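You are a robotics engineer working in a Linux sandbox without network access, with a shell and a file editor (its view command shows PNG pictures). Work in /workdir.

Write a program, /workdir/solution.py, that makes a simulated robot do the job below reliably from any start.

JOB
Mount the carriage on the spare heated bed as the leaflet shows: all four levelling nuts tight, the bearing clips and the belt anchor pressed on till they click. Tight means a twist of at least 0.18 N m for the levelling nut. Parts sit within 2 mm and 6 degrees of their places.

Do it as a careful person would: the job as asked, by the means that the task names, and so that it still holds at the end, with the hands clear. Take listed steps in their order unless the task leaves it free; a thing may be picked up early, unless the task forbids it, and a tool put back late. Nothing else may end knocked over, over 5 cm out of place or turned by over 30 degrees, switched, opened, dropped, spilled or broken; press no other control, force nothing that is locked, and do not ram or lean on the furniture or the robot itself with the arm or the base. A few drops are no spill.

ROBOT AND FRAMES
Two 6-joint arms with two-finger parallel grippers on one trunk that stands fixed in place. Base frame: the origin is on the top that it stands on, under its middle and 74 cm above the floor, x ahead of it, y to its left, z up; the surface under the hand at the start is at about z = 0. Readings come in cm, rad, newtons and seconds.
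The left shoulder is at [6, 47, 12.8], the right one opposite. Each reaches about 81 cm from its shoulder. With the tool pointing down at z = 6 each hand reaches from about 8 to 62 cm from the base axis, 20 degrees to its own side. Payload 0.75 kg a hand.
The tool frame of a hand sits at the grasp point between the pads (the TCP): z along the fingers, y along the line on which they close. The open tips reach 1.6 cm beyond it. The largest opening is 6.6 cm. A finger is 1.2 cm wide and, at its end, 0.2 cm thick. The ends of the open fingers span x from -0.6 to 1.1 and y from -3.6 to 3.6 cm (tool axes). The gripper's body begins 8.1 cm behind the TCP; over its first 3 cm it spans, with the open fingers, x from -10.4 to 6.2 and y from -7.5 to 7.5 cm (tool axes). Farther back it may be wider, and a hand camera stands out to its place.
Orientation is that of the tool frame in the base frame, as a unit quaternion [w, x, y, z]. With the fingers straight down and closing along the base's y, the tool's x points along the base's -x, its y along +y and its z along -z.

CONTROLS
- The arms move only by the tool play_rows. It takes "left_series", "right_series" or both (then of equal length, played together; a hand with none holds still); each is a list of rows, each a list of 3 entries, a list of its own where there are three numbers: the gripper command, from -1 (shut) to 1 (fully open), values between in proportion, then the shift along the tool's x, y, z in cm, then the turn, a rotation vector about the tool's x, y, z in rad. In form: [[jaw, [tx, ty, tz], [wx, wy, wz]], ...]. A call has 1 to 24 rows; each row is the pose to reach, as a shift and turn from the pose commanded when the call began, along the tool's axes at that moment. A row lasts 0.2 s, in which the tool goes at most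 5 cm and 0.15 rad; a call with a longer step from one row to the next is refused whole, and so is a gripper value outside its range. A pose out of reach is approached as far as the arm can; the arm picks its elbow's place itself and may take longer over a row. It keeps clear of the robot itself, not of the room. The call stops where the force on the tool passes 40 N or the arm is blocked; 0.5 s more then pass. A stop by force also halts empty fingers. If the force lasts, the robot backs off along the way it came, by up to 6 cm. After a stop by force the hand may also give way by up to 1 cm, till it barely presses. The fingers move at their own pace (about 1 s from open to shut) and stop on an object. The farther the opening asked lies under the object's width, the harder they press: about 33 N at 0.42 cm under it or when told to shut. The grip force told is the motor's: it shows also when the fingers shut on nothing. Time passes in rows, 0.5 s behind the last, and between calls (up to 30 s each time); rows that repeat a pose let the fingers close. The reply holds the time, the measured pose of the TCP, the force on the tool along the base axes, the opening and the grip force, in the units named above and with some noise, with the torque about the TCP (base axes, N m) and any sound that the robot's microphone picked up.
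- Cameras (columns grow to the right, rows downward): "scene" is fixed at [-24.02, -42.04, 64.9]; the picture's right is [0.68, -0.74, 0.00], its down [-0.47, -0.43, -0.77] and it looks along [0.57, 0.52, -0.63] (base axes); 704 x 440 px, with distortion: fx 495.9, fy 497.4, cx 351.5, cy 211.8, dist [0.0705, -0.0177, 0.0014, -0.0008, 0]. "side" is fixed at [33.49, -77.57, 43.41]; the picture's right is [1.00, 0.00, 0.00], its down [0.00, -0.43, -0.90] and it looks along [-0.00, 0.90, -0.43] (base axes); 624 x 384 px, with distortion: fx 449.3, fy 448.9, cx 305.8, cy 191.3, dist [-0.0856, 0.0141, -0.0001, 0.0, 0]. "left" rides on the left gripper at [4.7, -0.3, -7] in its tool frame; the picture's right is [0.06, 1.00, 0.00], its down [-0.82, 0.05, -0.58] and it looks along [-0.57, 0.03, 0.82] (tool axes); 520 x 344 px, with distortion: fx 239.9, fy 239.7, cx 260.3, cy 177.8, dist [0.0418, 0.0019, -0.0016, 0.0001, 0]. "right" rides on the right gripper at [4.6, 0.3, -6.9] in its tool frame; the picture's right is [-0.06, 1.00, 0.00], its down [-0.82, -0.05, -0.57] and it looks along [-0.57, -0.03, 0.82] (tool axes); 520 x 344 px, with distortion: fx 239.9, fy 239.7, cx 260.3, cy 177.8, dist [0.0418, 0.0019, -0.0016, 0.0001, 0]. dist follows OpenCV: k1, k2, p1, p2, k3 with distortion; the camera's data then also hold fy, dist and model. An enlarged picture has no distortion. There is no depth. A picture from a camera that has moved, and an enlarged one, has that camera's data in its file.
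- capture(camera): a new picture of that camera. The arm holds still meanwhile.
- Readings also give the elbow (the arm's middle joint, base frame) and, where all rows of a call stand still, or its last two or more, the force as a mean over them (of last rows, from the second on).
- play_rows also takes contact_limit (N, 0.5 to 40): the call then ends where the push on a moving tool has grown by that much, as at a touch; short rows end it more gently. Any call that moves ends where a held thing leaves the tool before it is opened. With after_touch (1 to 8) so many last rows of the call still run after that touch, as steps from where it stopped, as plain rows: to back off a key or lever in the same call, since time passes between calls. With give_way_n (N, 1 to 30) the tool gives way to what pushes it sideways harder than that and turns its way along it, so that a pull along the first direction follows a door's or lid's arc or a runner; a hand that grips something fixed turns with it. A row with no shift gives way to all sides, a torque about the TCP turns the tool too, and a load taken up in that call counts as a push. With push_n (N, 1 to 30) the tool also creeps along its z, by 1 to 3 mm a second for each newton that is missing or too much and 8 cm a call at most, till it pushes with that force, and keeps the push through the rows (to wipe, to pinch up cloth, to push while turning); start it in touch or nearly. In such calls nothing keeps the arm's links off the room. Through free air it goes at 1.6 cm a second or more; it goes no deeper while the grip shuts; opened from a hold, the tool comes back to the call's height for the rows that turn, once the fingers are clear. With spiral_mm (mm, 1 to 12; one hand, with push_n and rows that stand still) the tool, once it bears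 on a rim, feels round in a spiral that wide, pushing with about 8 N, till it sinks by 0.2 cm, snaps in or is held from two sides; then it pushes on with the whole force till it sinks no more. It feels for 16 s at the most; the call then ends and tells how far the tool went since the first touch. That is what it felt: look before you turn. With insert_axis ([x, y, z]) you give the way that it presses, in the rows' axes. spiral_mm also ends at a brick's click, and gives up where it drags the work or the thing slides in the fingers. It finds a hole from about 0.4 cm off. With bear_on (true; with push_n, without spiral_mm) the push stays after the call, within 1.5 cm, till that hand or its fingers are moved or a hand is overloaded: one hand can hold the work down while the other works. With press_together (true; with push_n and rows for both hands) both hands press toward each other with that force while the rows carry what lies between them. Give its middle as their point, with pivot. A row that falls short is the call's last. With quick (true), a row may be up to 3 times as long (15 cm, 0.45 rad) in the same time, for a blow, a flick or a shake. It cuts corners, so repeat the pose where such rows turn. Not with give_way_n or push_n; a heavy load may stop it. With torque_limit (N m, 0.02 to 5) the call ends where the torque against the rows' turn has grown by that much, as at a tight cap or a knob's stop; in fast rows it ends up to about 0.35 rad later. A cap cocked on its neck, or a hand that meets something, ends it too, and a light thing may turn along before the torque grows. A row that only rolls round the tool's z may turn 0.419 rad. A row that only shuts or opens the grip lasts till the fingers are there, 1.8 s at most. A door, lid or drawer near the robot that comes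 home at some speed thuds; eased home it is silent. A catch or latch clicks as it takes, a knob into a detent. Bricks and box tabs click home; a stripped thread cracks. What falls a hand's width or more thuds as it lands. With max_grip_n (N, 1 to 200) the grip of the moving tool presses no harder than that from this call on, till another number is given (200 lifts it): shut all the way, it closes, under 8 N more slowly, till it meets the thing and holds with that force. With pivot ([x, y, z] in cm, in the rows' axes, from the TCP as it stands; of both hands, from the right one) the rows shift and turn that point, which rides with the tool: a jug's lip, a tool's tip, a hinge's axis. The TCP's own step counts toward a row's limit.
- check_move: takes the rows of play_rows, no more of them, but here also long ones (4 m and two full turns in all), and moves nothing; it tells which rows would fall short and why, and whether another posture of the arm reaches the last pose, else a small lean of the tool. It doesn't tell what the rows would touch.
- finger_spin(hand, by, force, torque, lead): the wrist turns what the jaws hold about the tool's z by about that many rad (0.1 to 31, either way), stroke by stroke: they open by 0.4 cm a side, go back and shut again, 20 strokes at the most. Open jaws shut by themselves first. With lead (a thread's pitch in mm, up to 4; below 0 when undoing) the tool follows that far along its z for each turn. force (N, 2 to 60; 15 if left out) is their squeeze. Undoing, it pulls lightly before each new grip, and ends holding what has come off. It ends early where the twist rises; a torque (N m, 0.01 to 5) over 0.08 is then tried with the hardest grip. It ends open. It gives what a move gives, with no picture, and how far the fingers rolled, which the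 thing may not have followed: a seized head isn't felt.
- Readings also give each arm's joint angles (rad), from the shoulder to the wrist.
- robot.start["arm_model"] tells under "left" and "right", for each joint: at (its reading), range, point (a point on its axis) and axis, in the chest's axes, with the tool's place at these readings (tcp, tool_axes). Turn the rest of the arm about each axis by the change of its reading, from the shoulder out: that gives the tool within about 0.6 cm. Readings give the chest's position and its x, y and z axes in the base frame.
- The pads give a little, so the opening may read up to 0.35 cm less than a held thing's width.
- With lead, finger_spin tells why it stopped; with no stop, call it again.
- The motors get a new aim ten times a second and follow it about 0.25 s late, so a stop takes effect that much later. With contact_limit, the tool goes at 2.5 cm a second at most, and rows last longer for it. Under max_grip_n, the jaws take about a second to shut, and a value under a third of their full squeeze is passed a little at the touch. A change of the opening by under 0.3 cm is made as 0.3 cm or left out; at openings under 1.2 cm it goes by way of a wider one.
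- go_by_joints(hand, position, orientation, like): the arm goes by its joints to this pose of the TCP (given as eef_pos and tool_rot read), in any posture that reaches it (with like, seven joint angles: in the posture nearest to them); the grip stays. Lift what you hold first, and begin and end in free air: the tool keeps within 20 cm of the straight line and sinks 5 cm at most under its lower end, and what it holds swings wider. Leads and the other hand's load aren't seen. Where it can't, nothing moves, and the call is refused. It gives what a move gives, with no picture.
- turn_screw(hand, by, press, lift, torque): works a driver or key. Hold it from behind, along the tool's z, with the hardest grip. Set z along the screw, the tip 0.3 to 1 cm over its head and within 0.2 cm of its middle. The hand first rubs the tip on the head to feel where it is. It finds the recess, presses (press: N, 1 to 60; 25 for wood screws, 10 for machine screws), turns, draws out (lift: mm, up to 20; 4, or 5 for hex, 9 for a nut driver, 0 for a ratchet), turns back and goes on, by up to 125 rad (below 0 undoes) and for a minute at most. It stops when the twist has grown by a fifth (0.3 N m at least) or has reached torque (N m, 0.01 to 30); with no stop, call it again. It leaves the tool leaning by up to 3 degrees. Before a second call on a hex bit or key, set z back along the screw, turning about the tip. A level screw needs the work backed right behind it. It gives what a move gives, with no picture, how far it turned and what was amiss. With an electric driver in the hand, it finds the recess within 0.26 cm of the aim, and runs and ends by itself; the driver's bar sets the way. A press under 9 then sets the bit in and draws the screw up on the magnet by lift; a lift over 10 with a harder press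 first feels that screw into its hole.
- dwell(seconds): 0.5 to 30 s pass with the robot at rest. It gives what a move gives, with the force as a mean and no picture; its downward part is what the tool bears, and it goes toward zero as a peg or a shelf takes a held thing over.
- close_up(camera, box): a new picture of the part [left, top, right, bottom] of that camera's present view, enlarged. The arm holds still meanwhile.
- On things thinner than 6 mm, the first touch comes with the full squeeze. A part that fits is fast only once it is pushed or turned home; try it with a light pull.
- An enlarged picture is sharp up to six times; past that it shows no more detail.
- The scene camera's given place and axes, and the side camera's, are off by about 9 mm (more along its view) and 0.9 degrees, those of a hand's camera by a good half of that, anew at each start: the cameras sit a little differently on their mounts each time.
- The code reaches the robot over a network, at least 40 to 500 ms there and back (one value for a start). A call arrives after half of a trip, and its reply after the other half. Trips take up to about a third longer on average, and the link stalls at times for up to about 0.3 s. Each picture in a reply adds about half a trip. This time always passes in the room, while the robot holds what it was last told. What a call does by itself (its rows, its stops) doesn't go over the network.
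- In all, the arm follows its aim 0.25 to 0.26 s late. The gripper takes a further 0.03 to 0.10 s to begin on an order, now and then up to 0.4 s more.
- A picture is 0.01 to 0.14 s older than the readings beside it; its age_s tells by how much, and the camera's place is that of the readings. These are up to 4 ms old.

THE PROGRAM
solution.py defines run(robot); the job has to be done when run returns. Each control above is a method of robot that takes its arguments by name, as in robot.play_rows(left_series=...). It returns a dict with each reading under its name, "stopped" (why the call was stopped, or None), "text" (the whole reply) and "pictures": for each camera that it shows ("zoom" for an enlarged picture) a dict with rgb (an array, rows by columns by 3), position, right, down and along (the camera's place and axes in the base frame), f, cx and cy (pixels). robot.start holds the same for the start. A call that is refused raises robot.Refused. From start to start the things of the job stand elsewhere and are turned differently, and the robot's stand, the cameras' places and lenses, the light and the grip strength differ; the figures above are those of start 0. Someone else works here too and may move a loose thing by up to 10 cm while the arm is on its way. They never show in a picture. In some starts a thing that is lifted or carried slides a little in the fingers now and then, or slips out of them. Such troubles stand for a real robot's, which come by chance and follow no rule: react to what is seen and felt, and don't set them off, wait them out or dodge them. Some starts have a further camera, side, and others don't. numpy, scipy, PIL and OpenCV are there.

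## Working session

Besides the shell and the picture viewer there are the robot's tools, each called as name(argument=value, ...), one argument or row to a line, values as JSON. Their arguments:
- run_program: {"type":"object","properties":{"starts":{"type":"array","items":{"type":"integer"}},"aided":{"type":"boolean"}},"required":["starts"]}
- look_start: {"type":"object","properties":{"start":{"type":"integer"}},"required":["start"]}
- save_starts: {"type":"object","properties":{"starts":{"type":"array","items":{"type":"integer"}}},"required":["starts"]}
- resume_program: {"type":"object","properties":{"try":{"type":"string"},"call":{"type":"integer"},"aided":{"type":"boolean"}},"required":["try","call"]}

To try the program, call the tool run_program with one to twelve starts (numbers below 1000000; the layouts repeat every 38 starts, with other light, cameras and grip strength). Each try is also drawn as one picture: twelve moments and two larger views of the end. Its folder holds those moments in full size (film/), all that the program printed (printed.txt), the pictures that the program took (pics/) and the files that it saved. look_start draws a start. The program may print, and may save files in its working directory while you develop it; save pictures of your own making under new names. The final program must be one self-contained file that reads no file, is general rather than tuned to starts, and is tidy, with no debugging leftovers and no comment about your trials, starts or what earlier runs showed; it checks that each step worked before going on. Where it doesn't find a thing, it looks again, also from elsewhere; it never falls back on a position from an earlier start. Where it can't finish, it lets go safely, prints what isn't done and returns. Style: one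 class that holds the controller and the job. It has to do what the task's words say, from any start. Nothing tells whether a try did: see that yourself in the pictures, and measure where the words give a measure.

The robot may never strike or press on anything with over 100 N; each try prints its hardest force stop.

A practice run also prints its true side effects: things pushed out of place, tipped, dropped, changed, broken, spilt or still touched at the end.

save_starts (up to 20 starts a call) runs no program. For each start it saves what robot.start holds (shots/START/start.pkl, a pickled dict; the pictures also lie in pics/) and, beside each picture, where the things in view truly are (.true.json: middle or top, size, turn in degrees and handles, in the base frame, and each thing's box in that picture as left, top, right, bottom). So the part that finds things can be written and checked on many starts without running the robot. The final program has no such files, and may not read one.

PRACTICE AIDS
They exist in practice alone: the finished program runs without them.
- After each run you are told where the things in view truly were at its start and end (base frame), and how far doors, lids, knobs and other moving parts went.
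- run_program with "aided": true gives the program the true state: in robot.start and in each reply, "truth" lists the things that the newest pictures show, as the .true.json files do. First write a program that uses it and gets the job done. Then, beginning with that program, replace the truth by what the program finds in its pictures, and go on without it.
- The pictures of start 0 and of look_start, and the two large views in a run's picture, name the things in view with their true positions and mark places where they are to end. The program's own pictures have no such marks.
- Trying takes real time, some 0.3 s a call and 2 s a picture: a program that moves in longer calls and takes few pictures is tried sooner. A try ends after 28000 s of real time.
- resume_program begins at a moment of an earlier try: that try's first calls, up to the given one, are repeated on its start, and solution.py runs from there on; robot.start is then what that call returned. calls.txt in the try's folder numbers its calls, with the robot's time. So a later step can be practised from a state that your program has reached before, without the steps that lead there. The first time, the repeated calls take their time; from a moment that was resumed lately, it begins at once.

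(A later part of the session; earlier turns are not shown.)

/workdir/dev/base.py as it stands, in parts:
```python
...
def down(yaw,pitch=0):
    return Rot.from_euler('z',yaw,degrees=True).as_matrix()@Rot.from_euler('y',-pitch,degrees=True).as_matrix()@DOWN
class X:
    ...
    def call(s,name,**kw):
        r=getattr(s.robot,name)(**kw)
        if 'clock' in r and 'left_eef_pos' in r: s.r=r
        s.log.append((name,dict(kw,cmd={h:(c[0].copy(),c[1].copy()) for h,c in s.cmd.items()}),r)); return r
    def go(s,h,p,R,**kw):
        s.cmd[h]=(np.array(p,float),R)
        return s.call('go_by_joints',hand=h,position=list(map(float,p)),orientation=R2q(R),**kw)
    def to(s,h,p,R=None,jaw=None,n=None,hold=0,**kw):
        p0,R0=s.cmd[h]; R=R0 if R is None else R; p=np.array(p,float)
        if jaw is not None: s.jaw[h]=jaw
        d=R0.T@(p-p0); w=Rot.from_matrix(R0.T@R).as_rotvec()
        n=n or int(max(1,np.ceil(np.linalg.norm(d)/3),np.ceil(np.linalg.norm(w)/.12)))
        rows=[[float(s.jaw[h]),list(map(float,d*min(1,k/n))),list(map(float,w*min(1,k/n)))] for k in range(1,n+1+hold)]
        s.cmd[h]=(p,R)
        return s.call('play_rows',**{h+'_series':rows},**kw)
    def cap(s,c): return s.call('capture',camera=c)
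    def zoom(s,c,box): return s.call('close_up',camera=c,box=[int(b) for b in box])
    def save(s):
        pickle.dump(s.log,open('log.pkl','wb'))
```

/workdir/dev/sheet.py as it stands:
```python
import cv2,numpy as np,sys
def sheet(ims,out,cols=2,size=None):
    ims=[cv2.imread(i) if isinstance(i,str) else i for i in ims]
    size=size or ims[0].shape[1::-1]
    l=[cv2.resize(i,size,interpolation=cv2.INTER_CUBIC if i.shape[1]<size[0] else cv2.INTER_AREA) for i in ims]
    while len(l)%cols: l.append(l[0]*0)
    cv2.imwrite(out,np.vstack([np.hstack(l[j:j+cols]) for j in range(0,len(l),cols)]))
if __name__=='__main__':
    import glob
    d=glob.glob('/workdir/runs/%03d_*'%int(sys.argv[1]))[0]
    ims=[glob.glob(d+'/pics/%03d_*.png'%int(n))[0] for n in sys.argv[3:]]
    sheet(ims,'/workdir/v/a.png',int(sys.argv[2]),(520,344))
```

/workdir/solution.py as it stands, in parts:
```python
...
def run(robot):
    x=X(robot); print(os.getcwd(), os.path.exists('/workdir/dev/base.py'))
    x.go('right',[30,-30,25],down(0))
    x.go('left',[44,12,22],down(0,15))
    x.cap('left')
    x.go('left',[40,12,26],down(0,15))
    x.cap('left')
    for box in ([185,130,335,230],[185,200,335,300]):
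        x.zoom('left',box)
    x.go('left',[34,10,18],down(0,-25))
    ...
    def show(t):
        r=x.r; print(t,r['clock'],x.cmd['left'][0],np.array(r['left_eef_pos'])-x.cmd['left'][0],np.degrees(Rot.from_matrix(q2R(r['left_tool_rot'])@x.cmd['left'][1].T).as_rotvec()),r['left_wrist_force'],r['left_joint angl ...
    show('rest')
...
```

View /workdir/v/a.png

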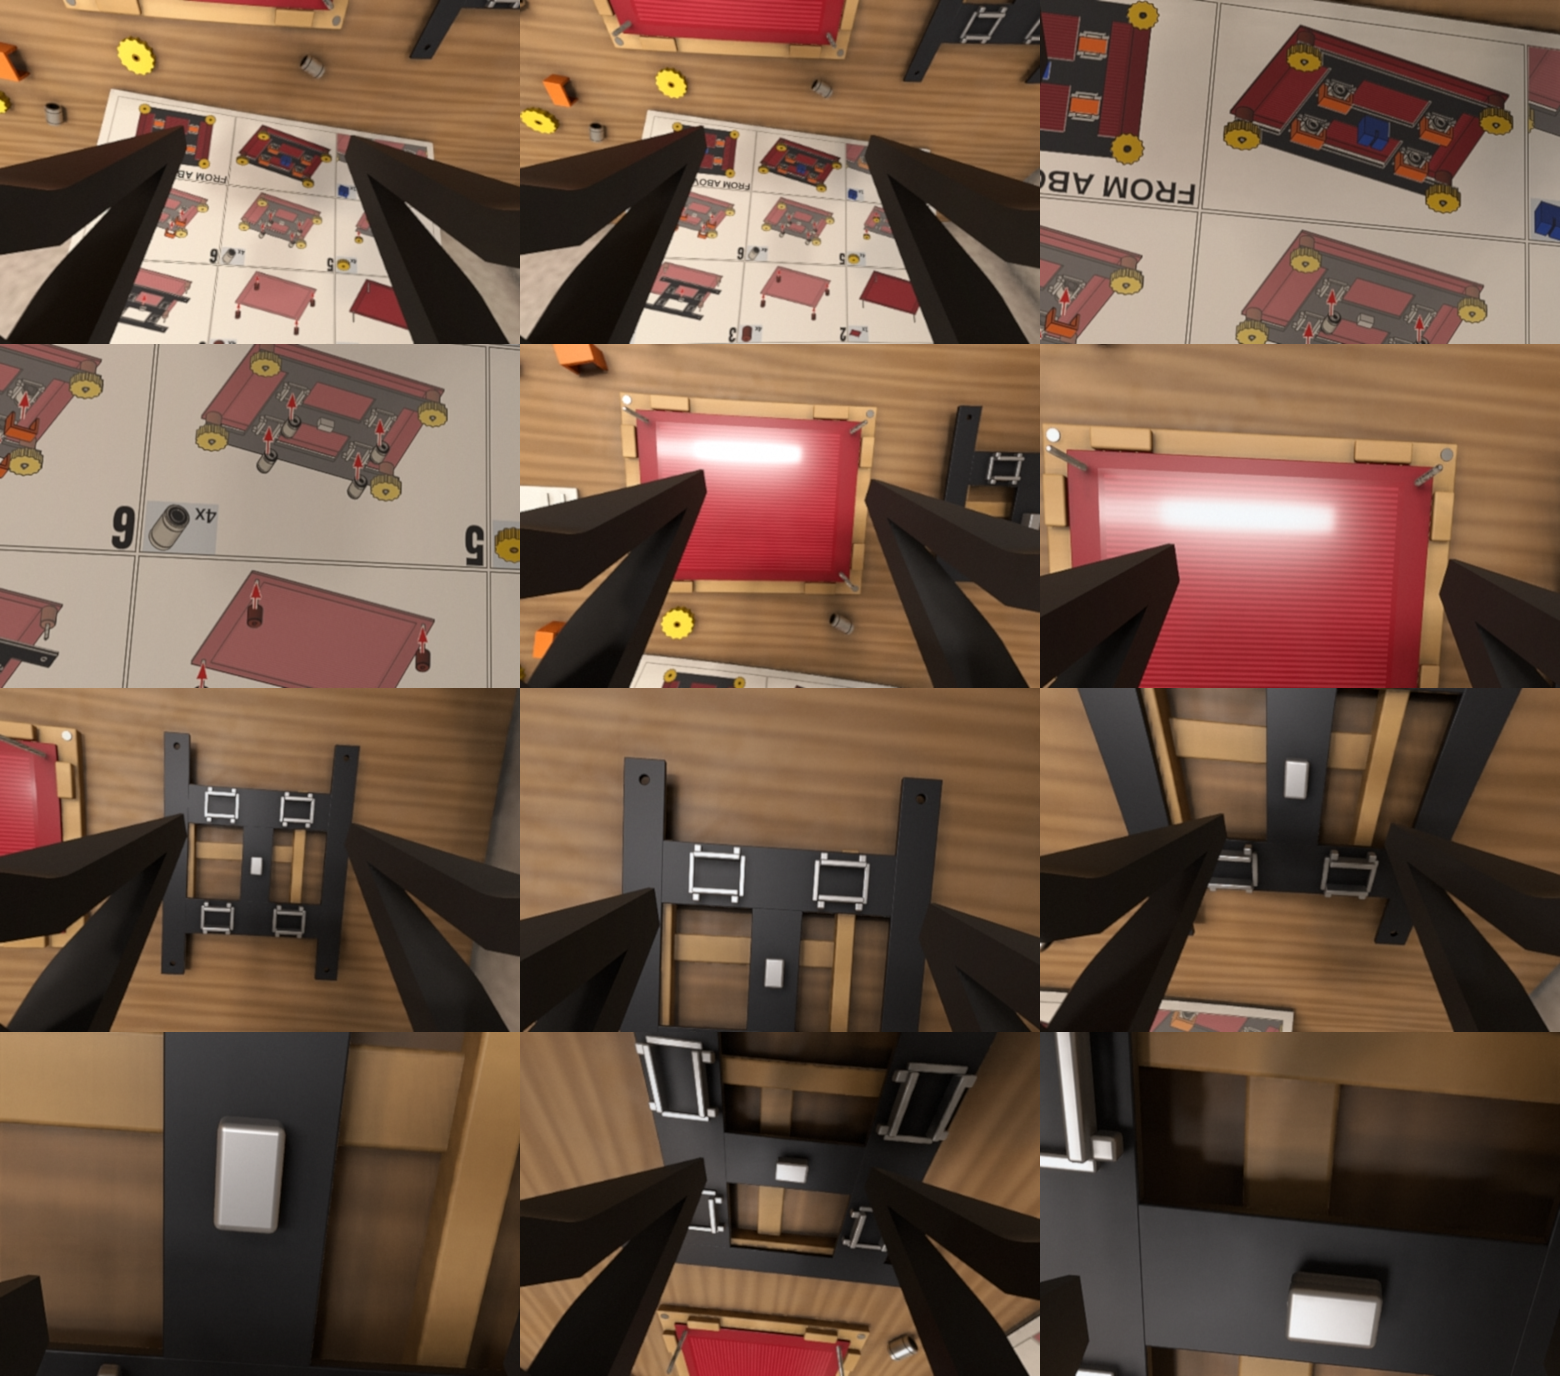

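```bash
cd /workdir; cat > dev/kin0.py <<'E'
import sys; sys.path.insert(0,'/workdir/dev')
from base import *
class Arm:
    def __init__(s,start,h):
        m=start['arm_model'][h]; keep=[0,1,3,4,5,6]
        C=np.array(start['chest position']); 
        C=np.array([0,0,12.8])
        s.at=np.array(m['at'])[keep]; s.pt=np.array(m['point'])[keep]+C; s.ax=np.array(m['axis'])[keep]
        s.ax/=np.linalg.norm(s.ax,axis=1)[:,None]
        s.p=np.array(m['tcp'])+C; s.R=Rot.from_matrix(np.array(m['tool_axes']).T).as_matrix()
    def fk(s,q):
        R=np.eye(3);t=np.zeros(3);J=[]
        for i in range(6):
            a=R@s.ax[i];o=R@s.pt[i]+t;J.append((a,o))
            Ri=Rot.from_rotvec(a*(q[i]-s.at[i])).as_matrix()
            R=Ri@R;t=Ri@(t-o)+o
        p=R@s.p+t
        return p,R@s.R,np.array([np.r_[np.cross(a,p-o),a] for a,o in J]).T,J
    def ik(s,p,R,q):
        q=np.array(q,float)
        for _ in range(20):
            p0,R0,J,_=s.fk(q)
            e=np.r_[p-p0,Rot.from_matrix(R@R0.T).as_rotvec()]
            q+=np.linalg.solve(J,e)
        return q
def Q(r,h): return np.array(r[h+'_joint angles'])[[0,1,3,4,5,6]]
E
python3 - <<'E'
import sys; sys.path.insert(0,'/workdir/dev')
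from kin0 import *
L=pickle.load(open('runs/004_start0/log.pkl','rb'))
for s in (0,5,7):
  st=pickle.load(open(f'shots/{s}/start.pkl','rb'))
  for h in('left','right'):
    a=Arm(st,h);p,R,J,JJ=a.fk(np.zeros(6)); 
    if s<6: print(h,p,R.ravel()); print(np.array([np.r_[x] for x in JJ]).T)
a=Arm(L[0][2],'left')
import matplotlib; matplotlib.use('Agg'); import matplotlib.pyplot as plt
D=[];
for n,kw,r in L:
    if 'left_eef_pos' in r and 'left' in kw.get('cmd',{}):
        q=Q(r,'left');qc=a.ik(*kw['cmd']['left'],q)
        p,R,J,_=a.fk(q)
        tau=J.T@np.r_[np.array(r['left_wrist_force'])/100,r['left_wrist_torque']]
        D.append(np.r_[q,qc,tau,p-r['left_eef_pos']])
D=np.array(D); print(D[:10,18:].T, D[10:,18:].std(0))
D=D[8:]
f,ax=plt.subplots(6,2,figsize=(13,11))
for i in range(6):
    ax[i,0].plot(D[:,i]*1e3,'.-');ax[i,0].plot(D[:,6+i]*1e3)
    ax[i,1].plot((D[:,i]-D[:,6+i])*1e3,D[:,12+i],'.')
plt.tight_layout();plt.savefig('v/a.png',dpi=80)
E
```

```text
left [11.942 47.004 92.774] [ 1.     0.001 -0.001 -0.001  1.    -0.     0.001  0.     1.   ]
[[ 0.     0.     0.     0.     0.     0.   ]
 [ 0.     1.     1.    -0.     1.     0.   ]
 [-1.     0.     0.    -1.    -0.    -1.   ]
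 [ 6.     6.    11.951 11.95  11.948 11.947]
 [47.    47.    46.995 47.003 46.999 47.003]
 [ 8.    12.8   42.805 62.807 72.803 83.273]]
right [ 11.947 -47.006  92.779] [ 1.    -0.001 -0.001  0.001  1.    -0.     0.001  0.     1.   ]
[[  0.      0.      0.      0.      0.      0.   ]
 [  0.      1.      1.     -0.      1.     -0.   ]
 [  1.      0.     -0.      1.     -0.      1.   ]
 [  6.      6.     11.953  11.95   11.953  11.955]
 [-47.    -47.    -47.002 -46.998 -47.003 -47.   ]
 [  8.     12.8    42.803  62.806  72.807  83.278]]
left [11.945 47.    92.775] [ 1.     0.001 -0.001 -0.001  1.    -0.     0.001  0.     1.   ]
[[ 0.     0.     0.     0.     0.     0.   ]
 [ 0.     1.     1.    -0.     1.     0.   ]
 [-1.     0.    -0.    -1.     0.    -1.   ]
 [ 6.     6.    11.955 11.945 11.951 11.955]
 [47.    47.    47.004 47.002 46.998 46.997]
 [ 8.    12.8   42.799 62.8   72.805 83.275]]
right [ 11.942 -47.005  92.776] [ 1.    -0.001 -0.001  0.001  1.    -0.     0.001  0.     1.   ]
[[  0.     -0.     -0.     -0.      0.     -0.   ]
 [  0.      1.      1.      0.      1.      0.   ]
 [  1.      0.      0.      1.      0.      1.   ]
 [  6.      6.     11.95   11.951  11.95   11.946]
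 [-47.    -47.    -47.001 -47.001 -47.003 -47.002]
 [  8.     12.8    42.804  62.798  72.803  83.274]]Traceback (most recent call last):
  File "<stdin>", line 10, in <module>
ModuleNotFoundError: No module named 'matplotlib'
```

```bash
cd /workdir; cat > dev/plot.py <<'E'
import cv2,numpy as np
COL=[(200,60,0),(0,0,220),(0,150,0),(160,0,160),(0,140,200),(90,90,90)]
def panel(series,w=520,h=170,title=''):
    im=np.full((h,w,3),255,np.uint8)
    xs=np.concatenate([np.asarray(s[0],float) for s in series]);ys=np.concatenate([np.asarray(s[1],float) for s in series])
    x0,x1,y0,y1=xs.min(),xs.max()+1e-9,ys.min(),ys.max()+1e-9
    f=lambda x,y:(int(50+(x-x0)/(x1-x0)*(w-60)),int(h-18-(y-y0)/(y1-y0)*(h-32)))
    cv2.rectangle(im,(50,14),(w-10,h-18),(200,200,200))
    if y0<0<y1: cv2.line(im,f(x0,0),f(x1,0),(200,200,200))
    if x0<0<x1: cv2.line(im,f(0,y0),f(0,y1),(200,200,200))
    for k,s in enumerate(series):
        P=[f(x,y) for x,y in zip(s[0],s[1])]; m=s[2] if len(s)>2 else '.'
        if '-' in m: cv2.polylines(im,[np.array(P)],False,COL[k%6],1,cv2.LINE_AA)
        if '.' in m:
            for p in P: cv2.circle(im,p,2,COL[k%6],-1)
    T=lambda t,p:cv2.putText(im,t,p,0,.38,(0,0,0),1,cv2.LINE_AA)
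    T('%.4g'%y1,(2,20));T('%.4g'%y0,(2,h-18));T('%.4g'%x0,(50,h-4));T('%.4g'%x1,(w-50,h-4));T(title,(w//2,11))
    return im
def grid(ps,cols,out='/workdir/v/a.png'):
    while len(ps)%cols: ps.append(ps[0]*0+255)
    cv2.imwrite(out,np.vstack([np.hstack(ps[j:j+cols]) for j in range(0,len(ps),cols)]))
E
python3 - <<'E'
import sys; sys.path.insert(0,'/workdir/dev')
from kin0 import *
from plot import *
L=pickle.load(open('runs/004_start0/log.pkl','rb'))
a=Arm(L[0][2],'left')
D=[];
for n,kw,r in L:
    if 'left_eef_pos' in r and 'left' in kw.get('cmd',{}):
        q=Q(r,'left');qc=a.ik(*kw['cmd']['left'],q)
        p,R,J,_=a.fk(q)
        tau=J.T@np.r_[np.array(r['left_wrist_force'])/100,r['left_wrist_torque']]
        D.append(np.r_[q,qc,tau,p-r['left_eef_pos']])
D=np.array(D); print(D[:10,18:].T, D[10:,18:].std(0)); print((D[:9,:6]-D[:9,6:12])*1e3)
D=D[8:];t=np.arange(len(D))
ps=[]
for i in range(6):
    ps+=[panel([(t,D[:,i]*1e3,'.-'),(t,D[:,6+i]*1e3,'-')],h=140),panel([(t,(D[:,i]-D[:,6+i])*1e3,'.-')],h=140),panel([((D[:,i]-D[:,6+i])*1e3,D[:,12+i])],w=300,h=140)]
grid(ps,3)
E
```

```text
[[-0.003 -0.02  -0.069  0.001 -0.022  0.035 -0.019 -0.011 -0.014 -0.009]
 [-0.022 -0.027 -0.047 -0.023  0.009 -0.004 -0.025 -0.002 -0.012 -0.023]
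 [ 0.035 -0.048  0.019  0.004  0.008  0.006 -0.028 -0.009  0.029  0.039]] [0.023 0.02  0.03 ]
[[  1.838   3.028  14.305   7.615   8.816   3.691]
 [ -1.525  46.013   7.184   3.812  -2.717  -4.038]
 [  5.164  -1.519  20.216  -7.898 -12.493  -2.54 ]
 [  4.237  39.217  -8.256   1.458   5.898   4.734]
 [ -2.805  35.979  -6.228   1.798   9.737  -1.906]
 [ -1.132  31.214  -2.748  -2.023   4.53    9.946]
 [ -2.467   4.15   14.397   1.407  -4.745  -8.58 ]
 [ -2.467   4.15   12.397   1.407  -3.745  -6.58 ]
 [ -0.527   2.27   13.106   1.408  -2.575  -4.64 ]]
```

View /workdir/v/a.png

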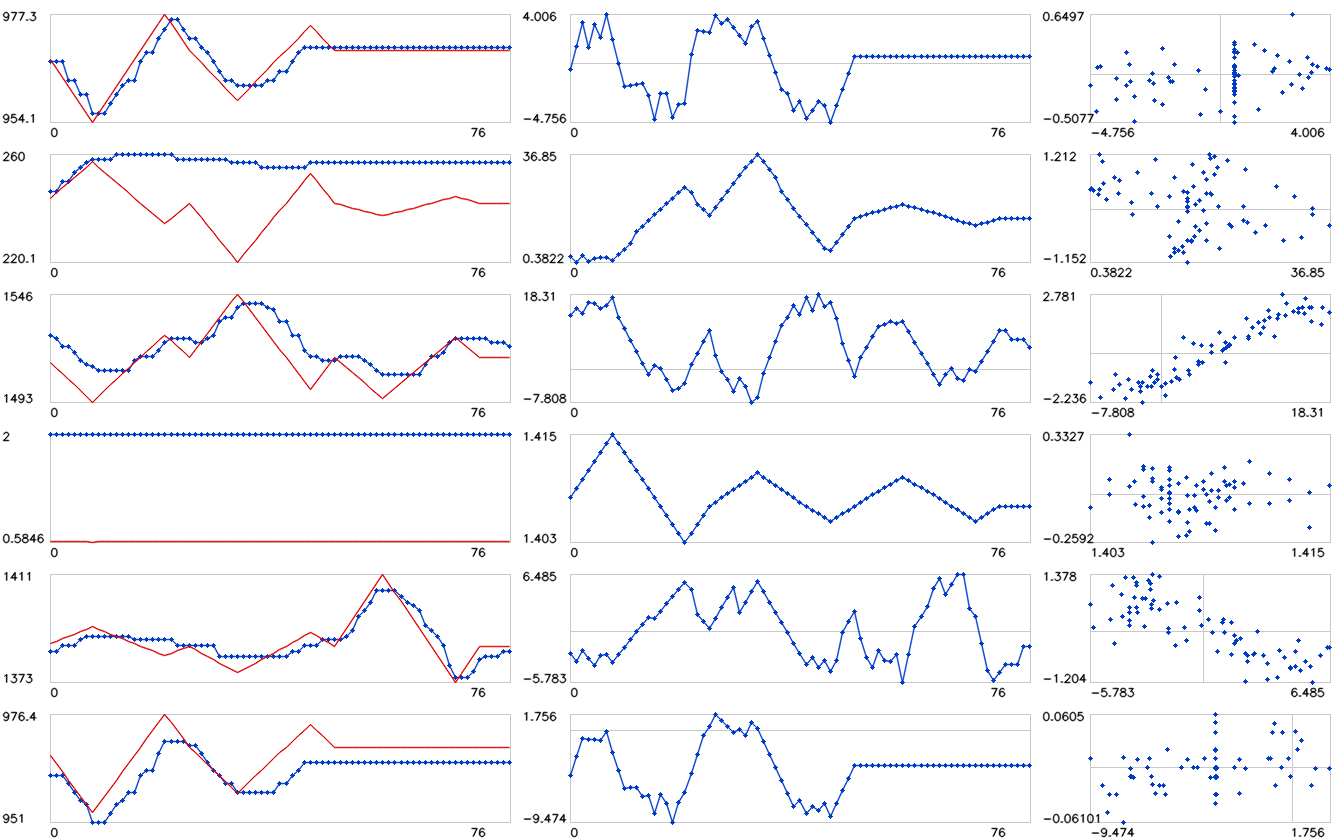

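```bash
cd /workdir; cat dev/base.py > solution.py; cat >> solution.py <<'E'
def run(robot):
    x=X(robot)
    def look(h,tgt,yaw,pitch,dist,zoom=(3,)):
        R=down(yaw,pitch); 
        al=R@np.array([-.57,0,.82]); cam=np.array(tgt)-al*dist
        p=cam-R@np.array([4.7,0,-7])
        x.go(h,p+[0,0,.8],R)
        r=x.cap(h)
        for z in zoom:
            x.zoom(h,[260-260/z,160-172/z,260+260/z,160+172/z])
    x.go('right',[25,-35,25],down(0))
    look('left',[31,33,1.8],0,-20,14,(2,))
    look('left',[31,33,1.8],-90,0,15,(2,))
    look('left',[31,33,1.8],-45,10,18,(3,))
    look('left',[26.5,20,2],-45,10,20,(3,))
    look('left',[26.5,20,2],0,-20,16,(3,))
    x.go('left',[25,35,25],down(0))
    look('right',[11,-3,1],0,-20,15,(3,))
    look('right',[11,-3,1],80,0,17,(3,))
    look('right',[11,-3,1],140,0,17,(3,))
    look('right',[19.1,-16.5,1],14,20,22,(4,))
    look('right',[22.8,-21.1,1],86,0,17,(4,))
    look('right',[21.1,-31.1,1],0,0,17,(3,))
    look('right',[23.2,-14,1],0,0,17,(4,))
    x.go('right',[25,-35,25],down(0))
    x.go('left',[34,10,8],down(0))
    for j in (1,.4,0,-.5,-1):
        x.to('left',[34,10,8],jaw=j,hold=3); x.cap('left')
    x.save()
E
```

```text
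(no output)
```

run_program(
  starts=[0],
)

```text
start 0: the program ran to its end; ended at 45 s after 50 calls; force stops 0; side effects: none; picture: runs/005_start0/film.png
truly, at the start (base frame, cm): bed carriage middle [35.9, 36.7, 1.9], turned 180.0 degrees; silicone spacer middle [19.2, -1.1, 0.9], turned 89.0 degrees; linear bearing middle [22.8, -21.1, 0.7], turned 86.0 degrees; silicone spacer middle [45.9, -17.6, 0.9], turned 175.0 degrees; linear bearing middle [41.6, -12.2, 0.7], turned 26.0 degrees; silicone spacer middle [8.8, -14.0, 0.9], turned -115.0 degrees; linear bearing middle [48.3, 18.5, 0.7], turned -29.0 degrees; silicone spacer middle [23.2, -14.0, 0.9], turned -141.0 degrees; linear bearing middle [55.9, -11.7, 0.7], turned 67.0 degrees; levelling nut middle [48.4, 0.2, 0.5], turned -101.0 degrees; levelling nut middle [21.1, -31.1, 0.5], turned 8.0 degrees; levelling nut middle [54.4, -17.6, 0.5], turned 127.0 degrees; levelling nut middle [46.4, -23.8, 0.5], turned -53.0 degrees; bearing clip middle [17.3, 3.2, 1.0], turned -65.0 degrees; bearing clip middle [22.3, -7.3, 1.0], turned -76.0 degrees; bearing clip middle [19.1, -16.5, 1.0], turned -76.0 degrees
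truly, at the end (base frame, cm): bed carriage middle [35.9, 36.7, 1.9], turned 180.0 degrees; silicone spacer middle [19.2, -1.1, 0.9], turned 89.0 degrees; linear bearing middle [22.8, -21.1, 0.7], turned 86.0 degrees; silicone spacer middle [45.9, -17.6, 0.9], turned 175.0 degrees; linear bearing middle [41.6, -12.2, 0.7], turned 26.0 degrees; silicone spacer middle [8.8, -14.0, 0.9], turned -115.0 degrees; linear bearing middle [48.3, 18.5, 0.7], turned -29.0 degrees; silicone spacer middle [23.2, -14.0, 0.9], turned -141.0 degrees; linear bearing middle [55.9, -11.7, 0.7], turned 67.0 degrees; levelling nut middle [48.4, 0.2, 0.5], turned -101.0 degrees; levelling nut middle [21.1, -31.1, 0.5], turned 8.0 degrees; levelling nut middle [54.4, -17.6, 0.5], turned 127.0 degrees; levelling nut middle [46.4, -23.8, 0.5], turned -53.0 degrees; bearing clip middle [17.3, 3.2, 1.0], turned -65.0 degrees; bearing clip middle [22.3, -7.3, 1.0], turned -76.0 degrees; bearing clip middle [19.1, -16.5, 1.0], turned -76.0 degrees
```

```bash
cd /workdir; d=$(ls -d runs/* | tail -1); ls $d/pics/*.png | xargs -n1 basename | tr '\n' ' '; python3 dev/sheet.py 5 3 $(ls $d/pics/*zoom.png | xargs -n1 basename | cut -c1-3 | sed 's/^0*//')
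```

```text
000_left.png 000_right.png 000_scene.png 000_side.png 003_left.png 004_zoom.png 007_left.png 008_zoom.png 010_left.png 011_zoom.png 013_left.png 014_zoom.png 017_left.png 018_zoom.png 021_right.png 022_zoom.png 025_right.png 026_zoom.png 028_right.png 029_zoom.png 032_right.png 033_zoom.png 035_right.png 036_zoom.png 039_right.png 040_zoom.png 042_right.png 043_zoom.png 048_left.png 050_left.png 053_left.png 055_left.png 057_left.png 
```

View /workdir/v/a.png

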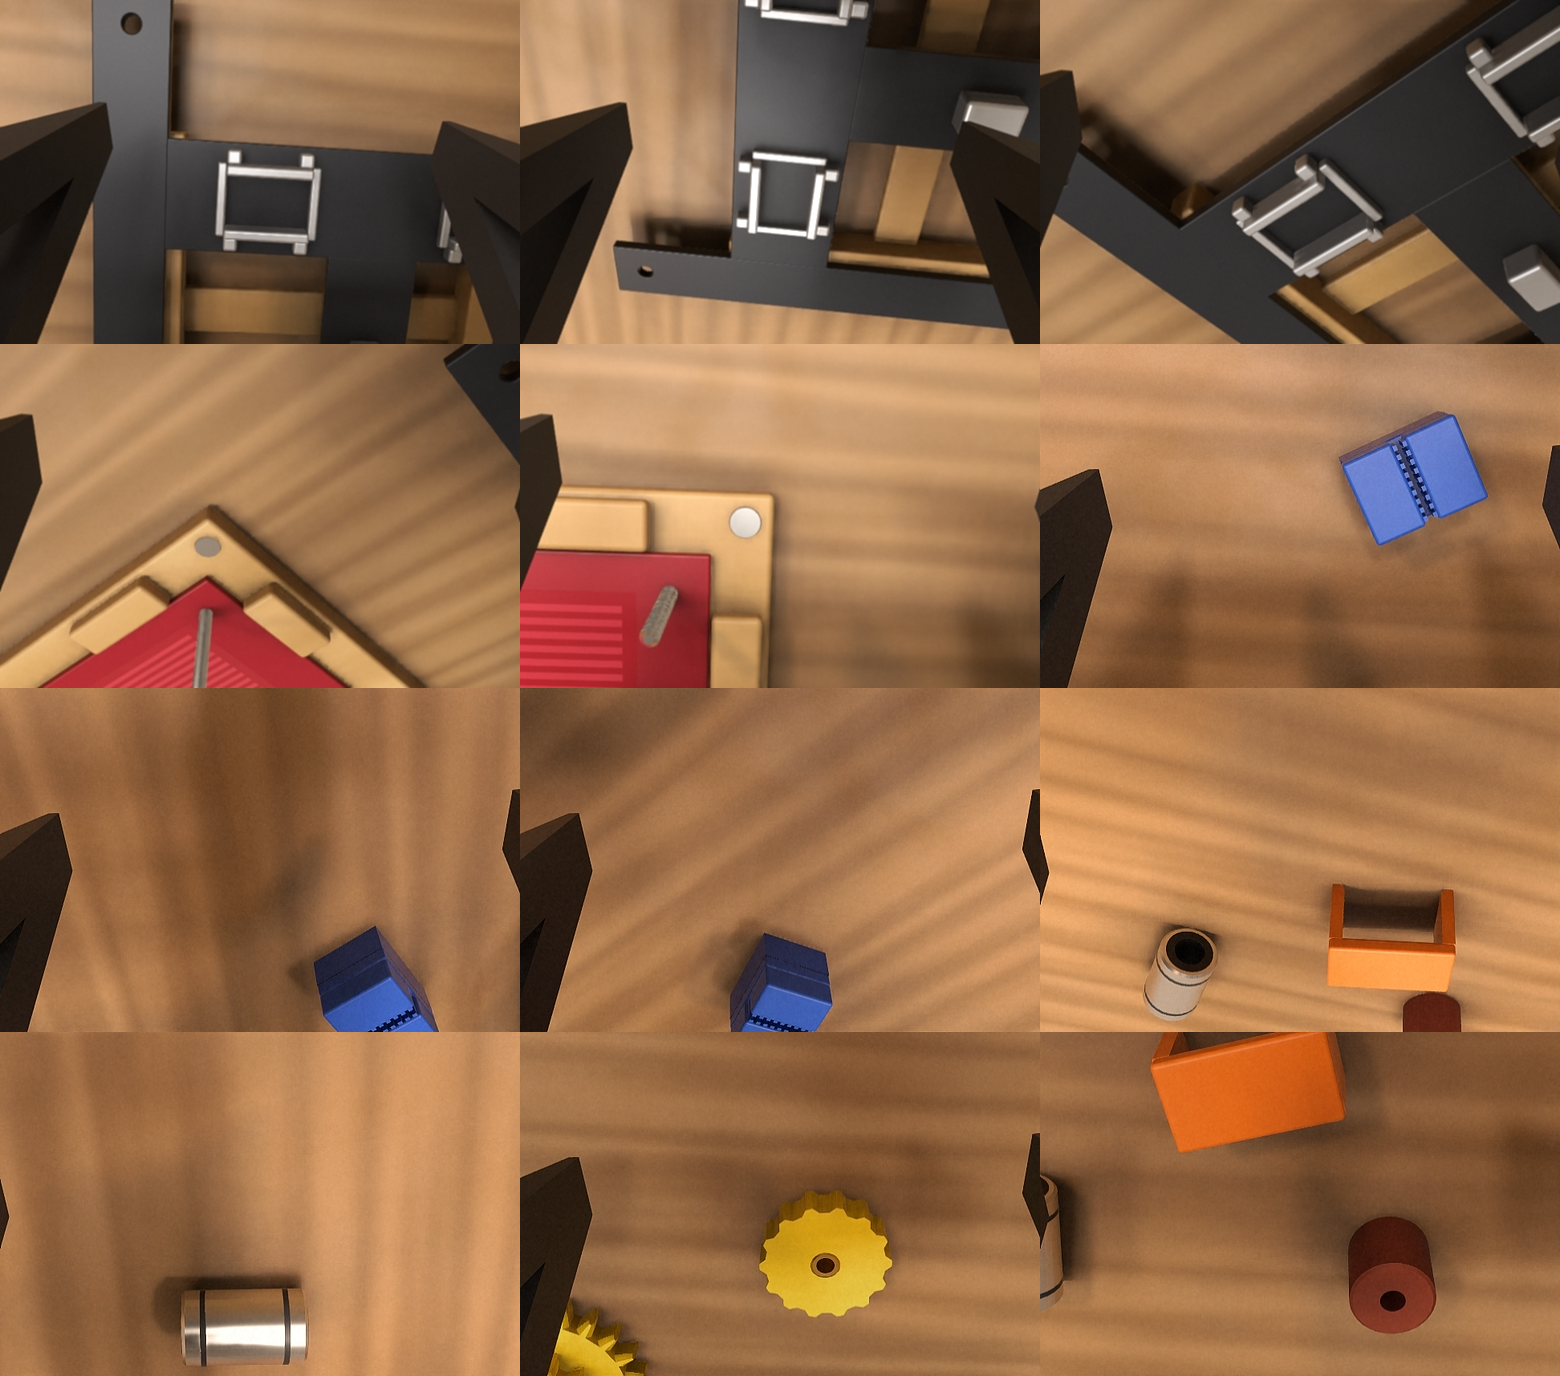

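```bash
cd /workdir; python3 dev/sheet.py 5 3 48 50 53 55 57 42; python3 - <<'E'
import pickle,json
L=pickle.load(open('runs/005_start0/log.pkl','rb'))
for n,kw,r in L[-10:]: print(n,r.get('left_gripper_width'),r.get('left_gripper_force'),list(r.keys()) if n=='capture' else '')
print({k:v for k,v in L[4][2]['pictures']['zoom'].items() if k!='rgb'}, L[4][1]['box'])
for s in range(8):
    st=pickle.load(open(f'shots/{s}/start.pkl','rb'))
    for c in ('left','right','scene'):
        p=st['pictures'][c]; print(s,c,p['rgb'].shape,p['f'],p['cx'],p['cy'],p.get('dist'),p.get('model'))
E
```

```text
play_rows 6.6 0.1 
capture None None ['stopped', 'text', 'taken', 'pictures']
play_rows 4.59 0.1 
capture None None ['stopped', 'text', 'taken', 'pictures']
play_rows 3.3 0.1 
capture None None ['stopped', 'text', 'taken', 'pictures']
play_rows 1.6 0.1 
capture None None ['stopped', 'text', 'taken', 'pictures']
play_rows 0.0 25.7 
capture None None ['stopped', 'text', 'taken', 'pictures']
{'position': array([27.47, 32.66, 15.36]), 'right': array([-0.0549,  0.9979,  0.0347]), 'down': array([0.9709, 0.0453, 0.2353]), 'along': array([ 0.2333,  0.0467, -0.9713]), 'f': 485.9, 'cx': 260.5, 'cy': 208.4, 'age_s': 0.048} [130, 74, 390, 246]
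0 left (344, 520, 3) 239.9 260.3 177.8 [ 0.0418  0.0019 -0.0016  0.0001  0.    ] radial
0 right (344, 520, 3) 239.9 260.3 177.8 [ 0.0418  0.0019 -0.0016  0.0001  0.    ] radial
0 scene (440, 704, 3) 495.9 351.5 211.8 [ 0.0705 -0.0177  0.0014 -0.0008  0.    ] radial
1 left (344, 520, 3) 239.9 260.3 177.8 [ 0.0418  0.0019 -0.0016  0.0001  0.    ] radial
1 right (344, 520, 3) 239.9 260.3 177.8 [ 0.0418  0.0019 -0.0016  0.0001  0.    ] radial
1 scene (440, 704, 3) 565.4 351.5 211.8 [ 0.0705 -0.0177  0.0014 -0.0008  0.    ] radial
2 left (344, 520, 3) 239.9 260.3 177.8 [ 0.0418  0.0019 -0.0016  0.0001  0.    ] radial
2 right (344, 520, 3) 239.9 260.3 177.8 [ 0.0418  0.0019 -0.0016  0.0001  0.    ] radial
2 scene (440, 704, 3) 595.9 351.5 211.8 [ 0.0705 -0.0177  0.0014 -0.0008  0.    ] radial
3 left (344, 520, 3) 239.9 260.3 177.8 [ 0.0418  0.0019 -0.0016  0.0001  0.    ] radial
3 right (344, 520, 3) 239.9 260.3 177.8 [ 0.0418  0.0019 -0.0016  0.0001  0.    ] radial
3 scene (440, 704, 3) 502.7 351.5 211.8 [ 0.0705 -0.0177  0.0014 -0.0008  0.    ] radial
4 left (344, 520, 3) 239.9 260.3 177.8 [ 0.0418  0.0019 -0.0016  0.0001  0.    ] radial
4 right (344, 520, 3) 239.9 260.3 177.8 [ 0.0418  0.0019 -0.0016  0.0001  0.    ] radial
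4 scene (440, 704, 3) 463.5 351.5 211.8 [ 0.0705 -0.0177  0.0014 -0.0008  0.    ] radial
5 left (344, 520, 3) 239.9 260.3 177.8 [ 0.0418  0.0019 -0.0016  0.0001  0.    ] radial
5 right (344, 520, 3) 239.9 260.3 177.8 [ 0.0418  0.0019 -0.0016  0.0001  0.    ] radial
5 scene (440, 704, 3) 447.7 351.5 211.8 [ 0.0705 -0.0177  0.0014 -0.0008  0.    ] radial
6 left (344, 520, 3) 239.9 260.3 177.8 [ 0.0418  0.0019 -0.0016  0.0001  0.    ] radial
6 right (344, 520, 3) 239.9 260.3 177.8 [ 0.0418  0.0019 -0.0016  0.0001  0.    ] radial
6 scene (440, 704, 3) 556.1 351.5 211.8 [ 0.0705 -0.0177  0.0014 -0.0008  0.    ] radial
7 left (344, 520, 3) 239.9 260.3 177.8 [ 0.0418  0.0019 -0.0016  0.0001  0.    ] radial
7 right (344, 520, 3) 239.9 260.3 177.8 [ 0.0418  0.0019 -0.0016  0.0001  0.    ] radial
7 scene (440, 704, 3) 517.1 351.5 211.8 [ 0.0705 -0.0177  0.0014 -0.0008  0.    ] radial
```

View /workdir/v/a.png

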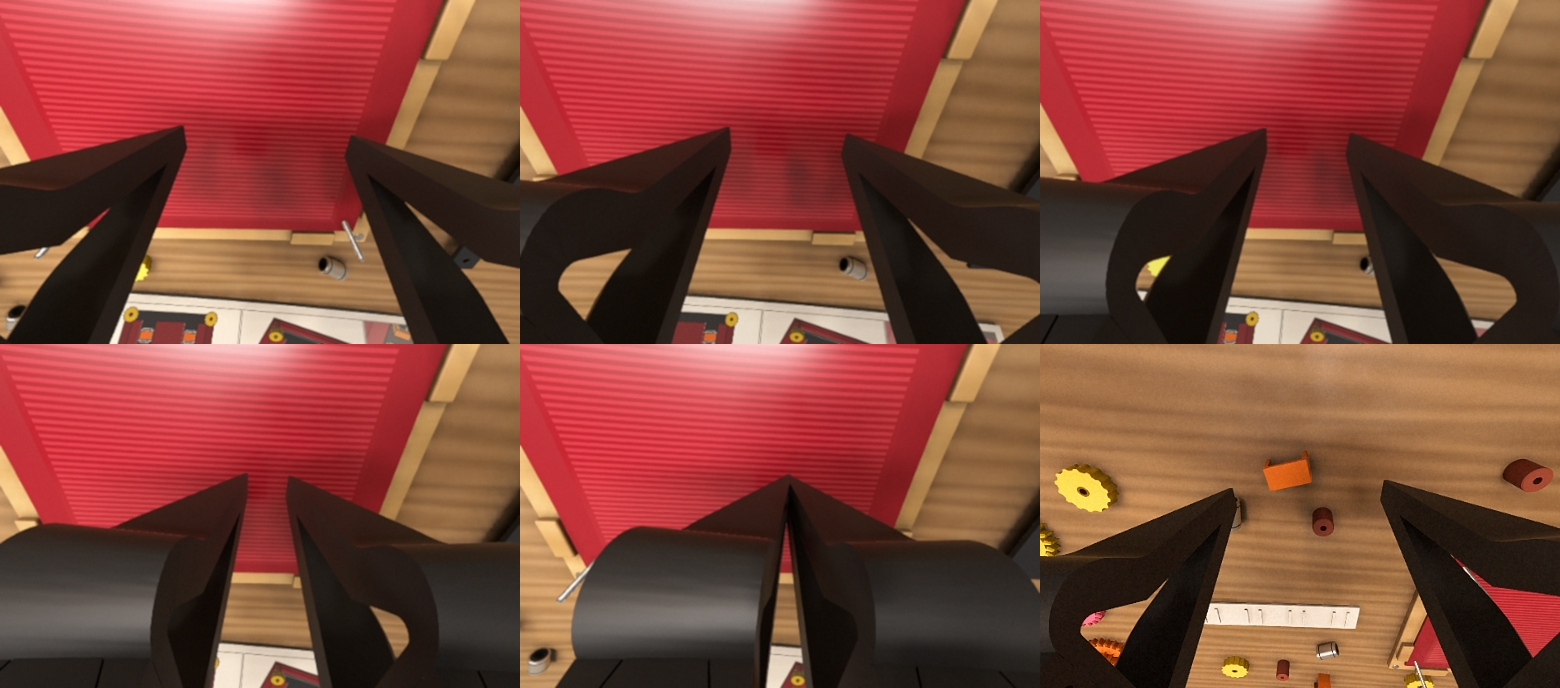

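```bash
cd /workdir; cat > dev/vis0.py <<'E'
import sys; sys.path.insert(0,'/workdir/dev')
from base import *
import json,glob
from scipy.optimize import least_squares
def campose(p): return np.array([p['right'],p['down'],p['along']],float).T, np.array(p['position'],float)
def projc(p,Xc):
    x=Xc[...,0]/Xc[...,2];y=Xc[...,1]/Xc[...,2]
    if p.get('dist') is not None:
        k1,k2,p1,p2,k3=p['dist'];r=x*x+y*y;g=1+r*(k1+r*(k2+r*k3))
        x,y=x*g+2*p1*x*y+p2*(r+2*x*x),y*g+p1*(r+2*y*y)+2*p2*x*y
    return np.stack([p['f']*x+p['cx'],p.get('fy',p['f'])*y+p['cy']],-1)
def proj(p,X,pose=None):
    R,t=pose or campose(p); return projc(p,(X-t)@R)
def truth(s,c): return json.load(open(f'/workdir/shots/{s}/pics/000_{c}.true.json'))['things']
def alltruth(s):
    d={}
    for c in ('scene','side','left','right'):
        for t in truth(s,c): d[t['name'],tuple(t['centre'])]=t
    return list(d.values())
def start(s): return pickle.load(open(f'/workdir/shots/{s}/start.pkl','rb'))
def truecam(s,c):
    p=start(s)['pictures'][c];T=[t for t in truth(s,c) if t['name']!='bed carriage']
    X=np.array([t['centre'] for t in T]);b=np.array([t['box'] for t in T],float);uv=(b[:,:2]+b[:,2:])/2
    R,t=campose(p)
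    f=lambda v:(R@Rot.from_rotvec(v[:3]).as_matrix(),t+v[3:])
    v=least_squares(lambda v:np.r_[(proj(p,X,f(v))-uv).ravel(),v[3:]*.5,v[:3]*20],np.zeros(6),loss='soft_l1').x
    return p,f(v)
def ortho(p,pose,z=0,x=(-5,80),y=(-50,70),res=.2):
    xs=np.arange(x[1],x[0],-res);ys=np.arange(y[1],y[0],-res)
    X=np.stack(np.broadcast_arrays(xs[:,None],ys[None],z),-1)
    uv=proj(p,X,pose).astype(np.float32)
    uv[((X-pose[1])@pose[0][:,2])<1]=-1
    return cv2.remap(np.ascontiguousarray(p['rgb']),uv[...,0],uv[...,1],cv2.INTER_LINEAR)
E
python3 - <<'E'
import sys; sys.path.insert(0,'/workdir/dev')
from vis0 import *
from sheet import sheet
out=[];beds={}
for s in range(38):
    ms=[]
    ims=[]
    for c in ('scene','side'):
        p,pose=truecam(s,c);o=ortho(p,pose,.8); ims.append(o)
        f=o.astype(float)+5
        ms.append((f[...,0]/f[...,1]>2.3)&(f[...,2]/f[...,1]>.9))
    m=(ms[0]|ms[1]).astype(np.uint8); m[:int((80-48)/.2)]=0; m=cv2.morphologyEx(m,cv2.MORPH_OPEN,np.ones((5,5)))
    cs,_=cv2.findContours(m,0,1);c=max(cs,key=cv2.contourArea);(u,v),(w,h),a=cv2.minAreaRect(c)
    if w<h: w,h,a=h,w,a-90
    a=-a; cx,cy=80-v*.2,70-u*.2
    R=Rot.from_euler('z',a,degrees=True).as_matrix()[:2,:2]
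    st=np.array([[7.5,-10],[7.5,10],[-7.5,-10]])@R.T+[cx,cy]
    beds[s]=(cx,cy,a)
    print(s,'%.1f %.1f yaw %.1f size %.1f %.1f'%(cx,cy,a,w*.2,h*.2),'L',np.linalg.norm(st-[6,47],axis=1).round(1),'R',np.linalg.norm(st-[6,-47],axis=1).round(1))
    out.append(ims[0][...,::-1])
pickle.dump(beds,open('dev/beds.pkl','wb'))
sheet(out[:12],'v/a.png',3,(500,354))
E
```

```text
0 34.9 8.4 yaw -0.0 size 21.6 16.6 L [60.7 46.3 53.1] R [58.2 74.8 50.2]
1 29.7 13.3 yaw 0.0 size 21.4 17.0 L [53.7 39.2 46.6] R [59.2 76.9 52.8]Traceback (most recent call last):
  File "<stdin>", line 9, in <module>
  File "/workdir/dev/vis0.py", line 23, in truecam
    X=np.array([t['centre'] for t in T]);b=np.array([t['box'] for t in T],float);uv=(b[:,:2]+b[:,2:])/2
                                                     ~^^^^^^^
KeyError: 'box'
```

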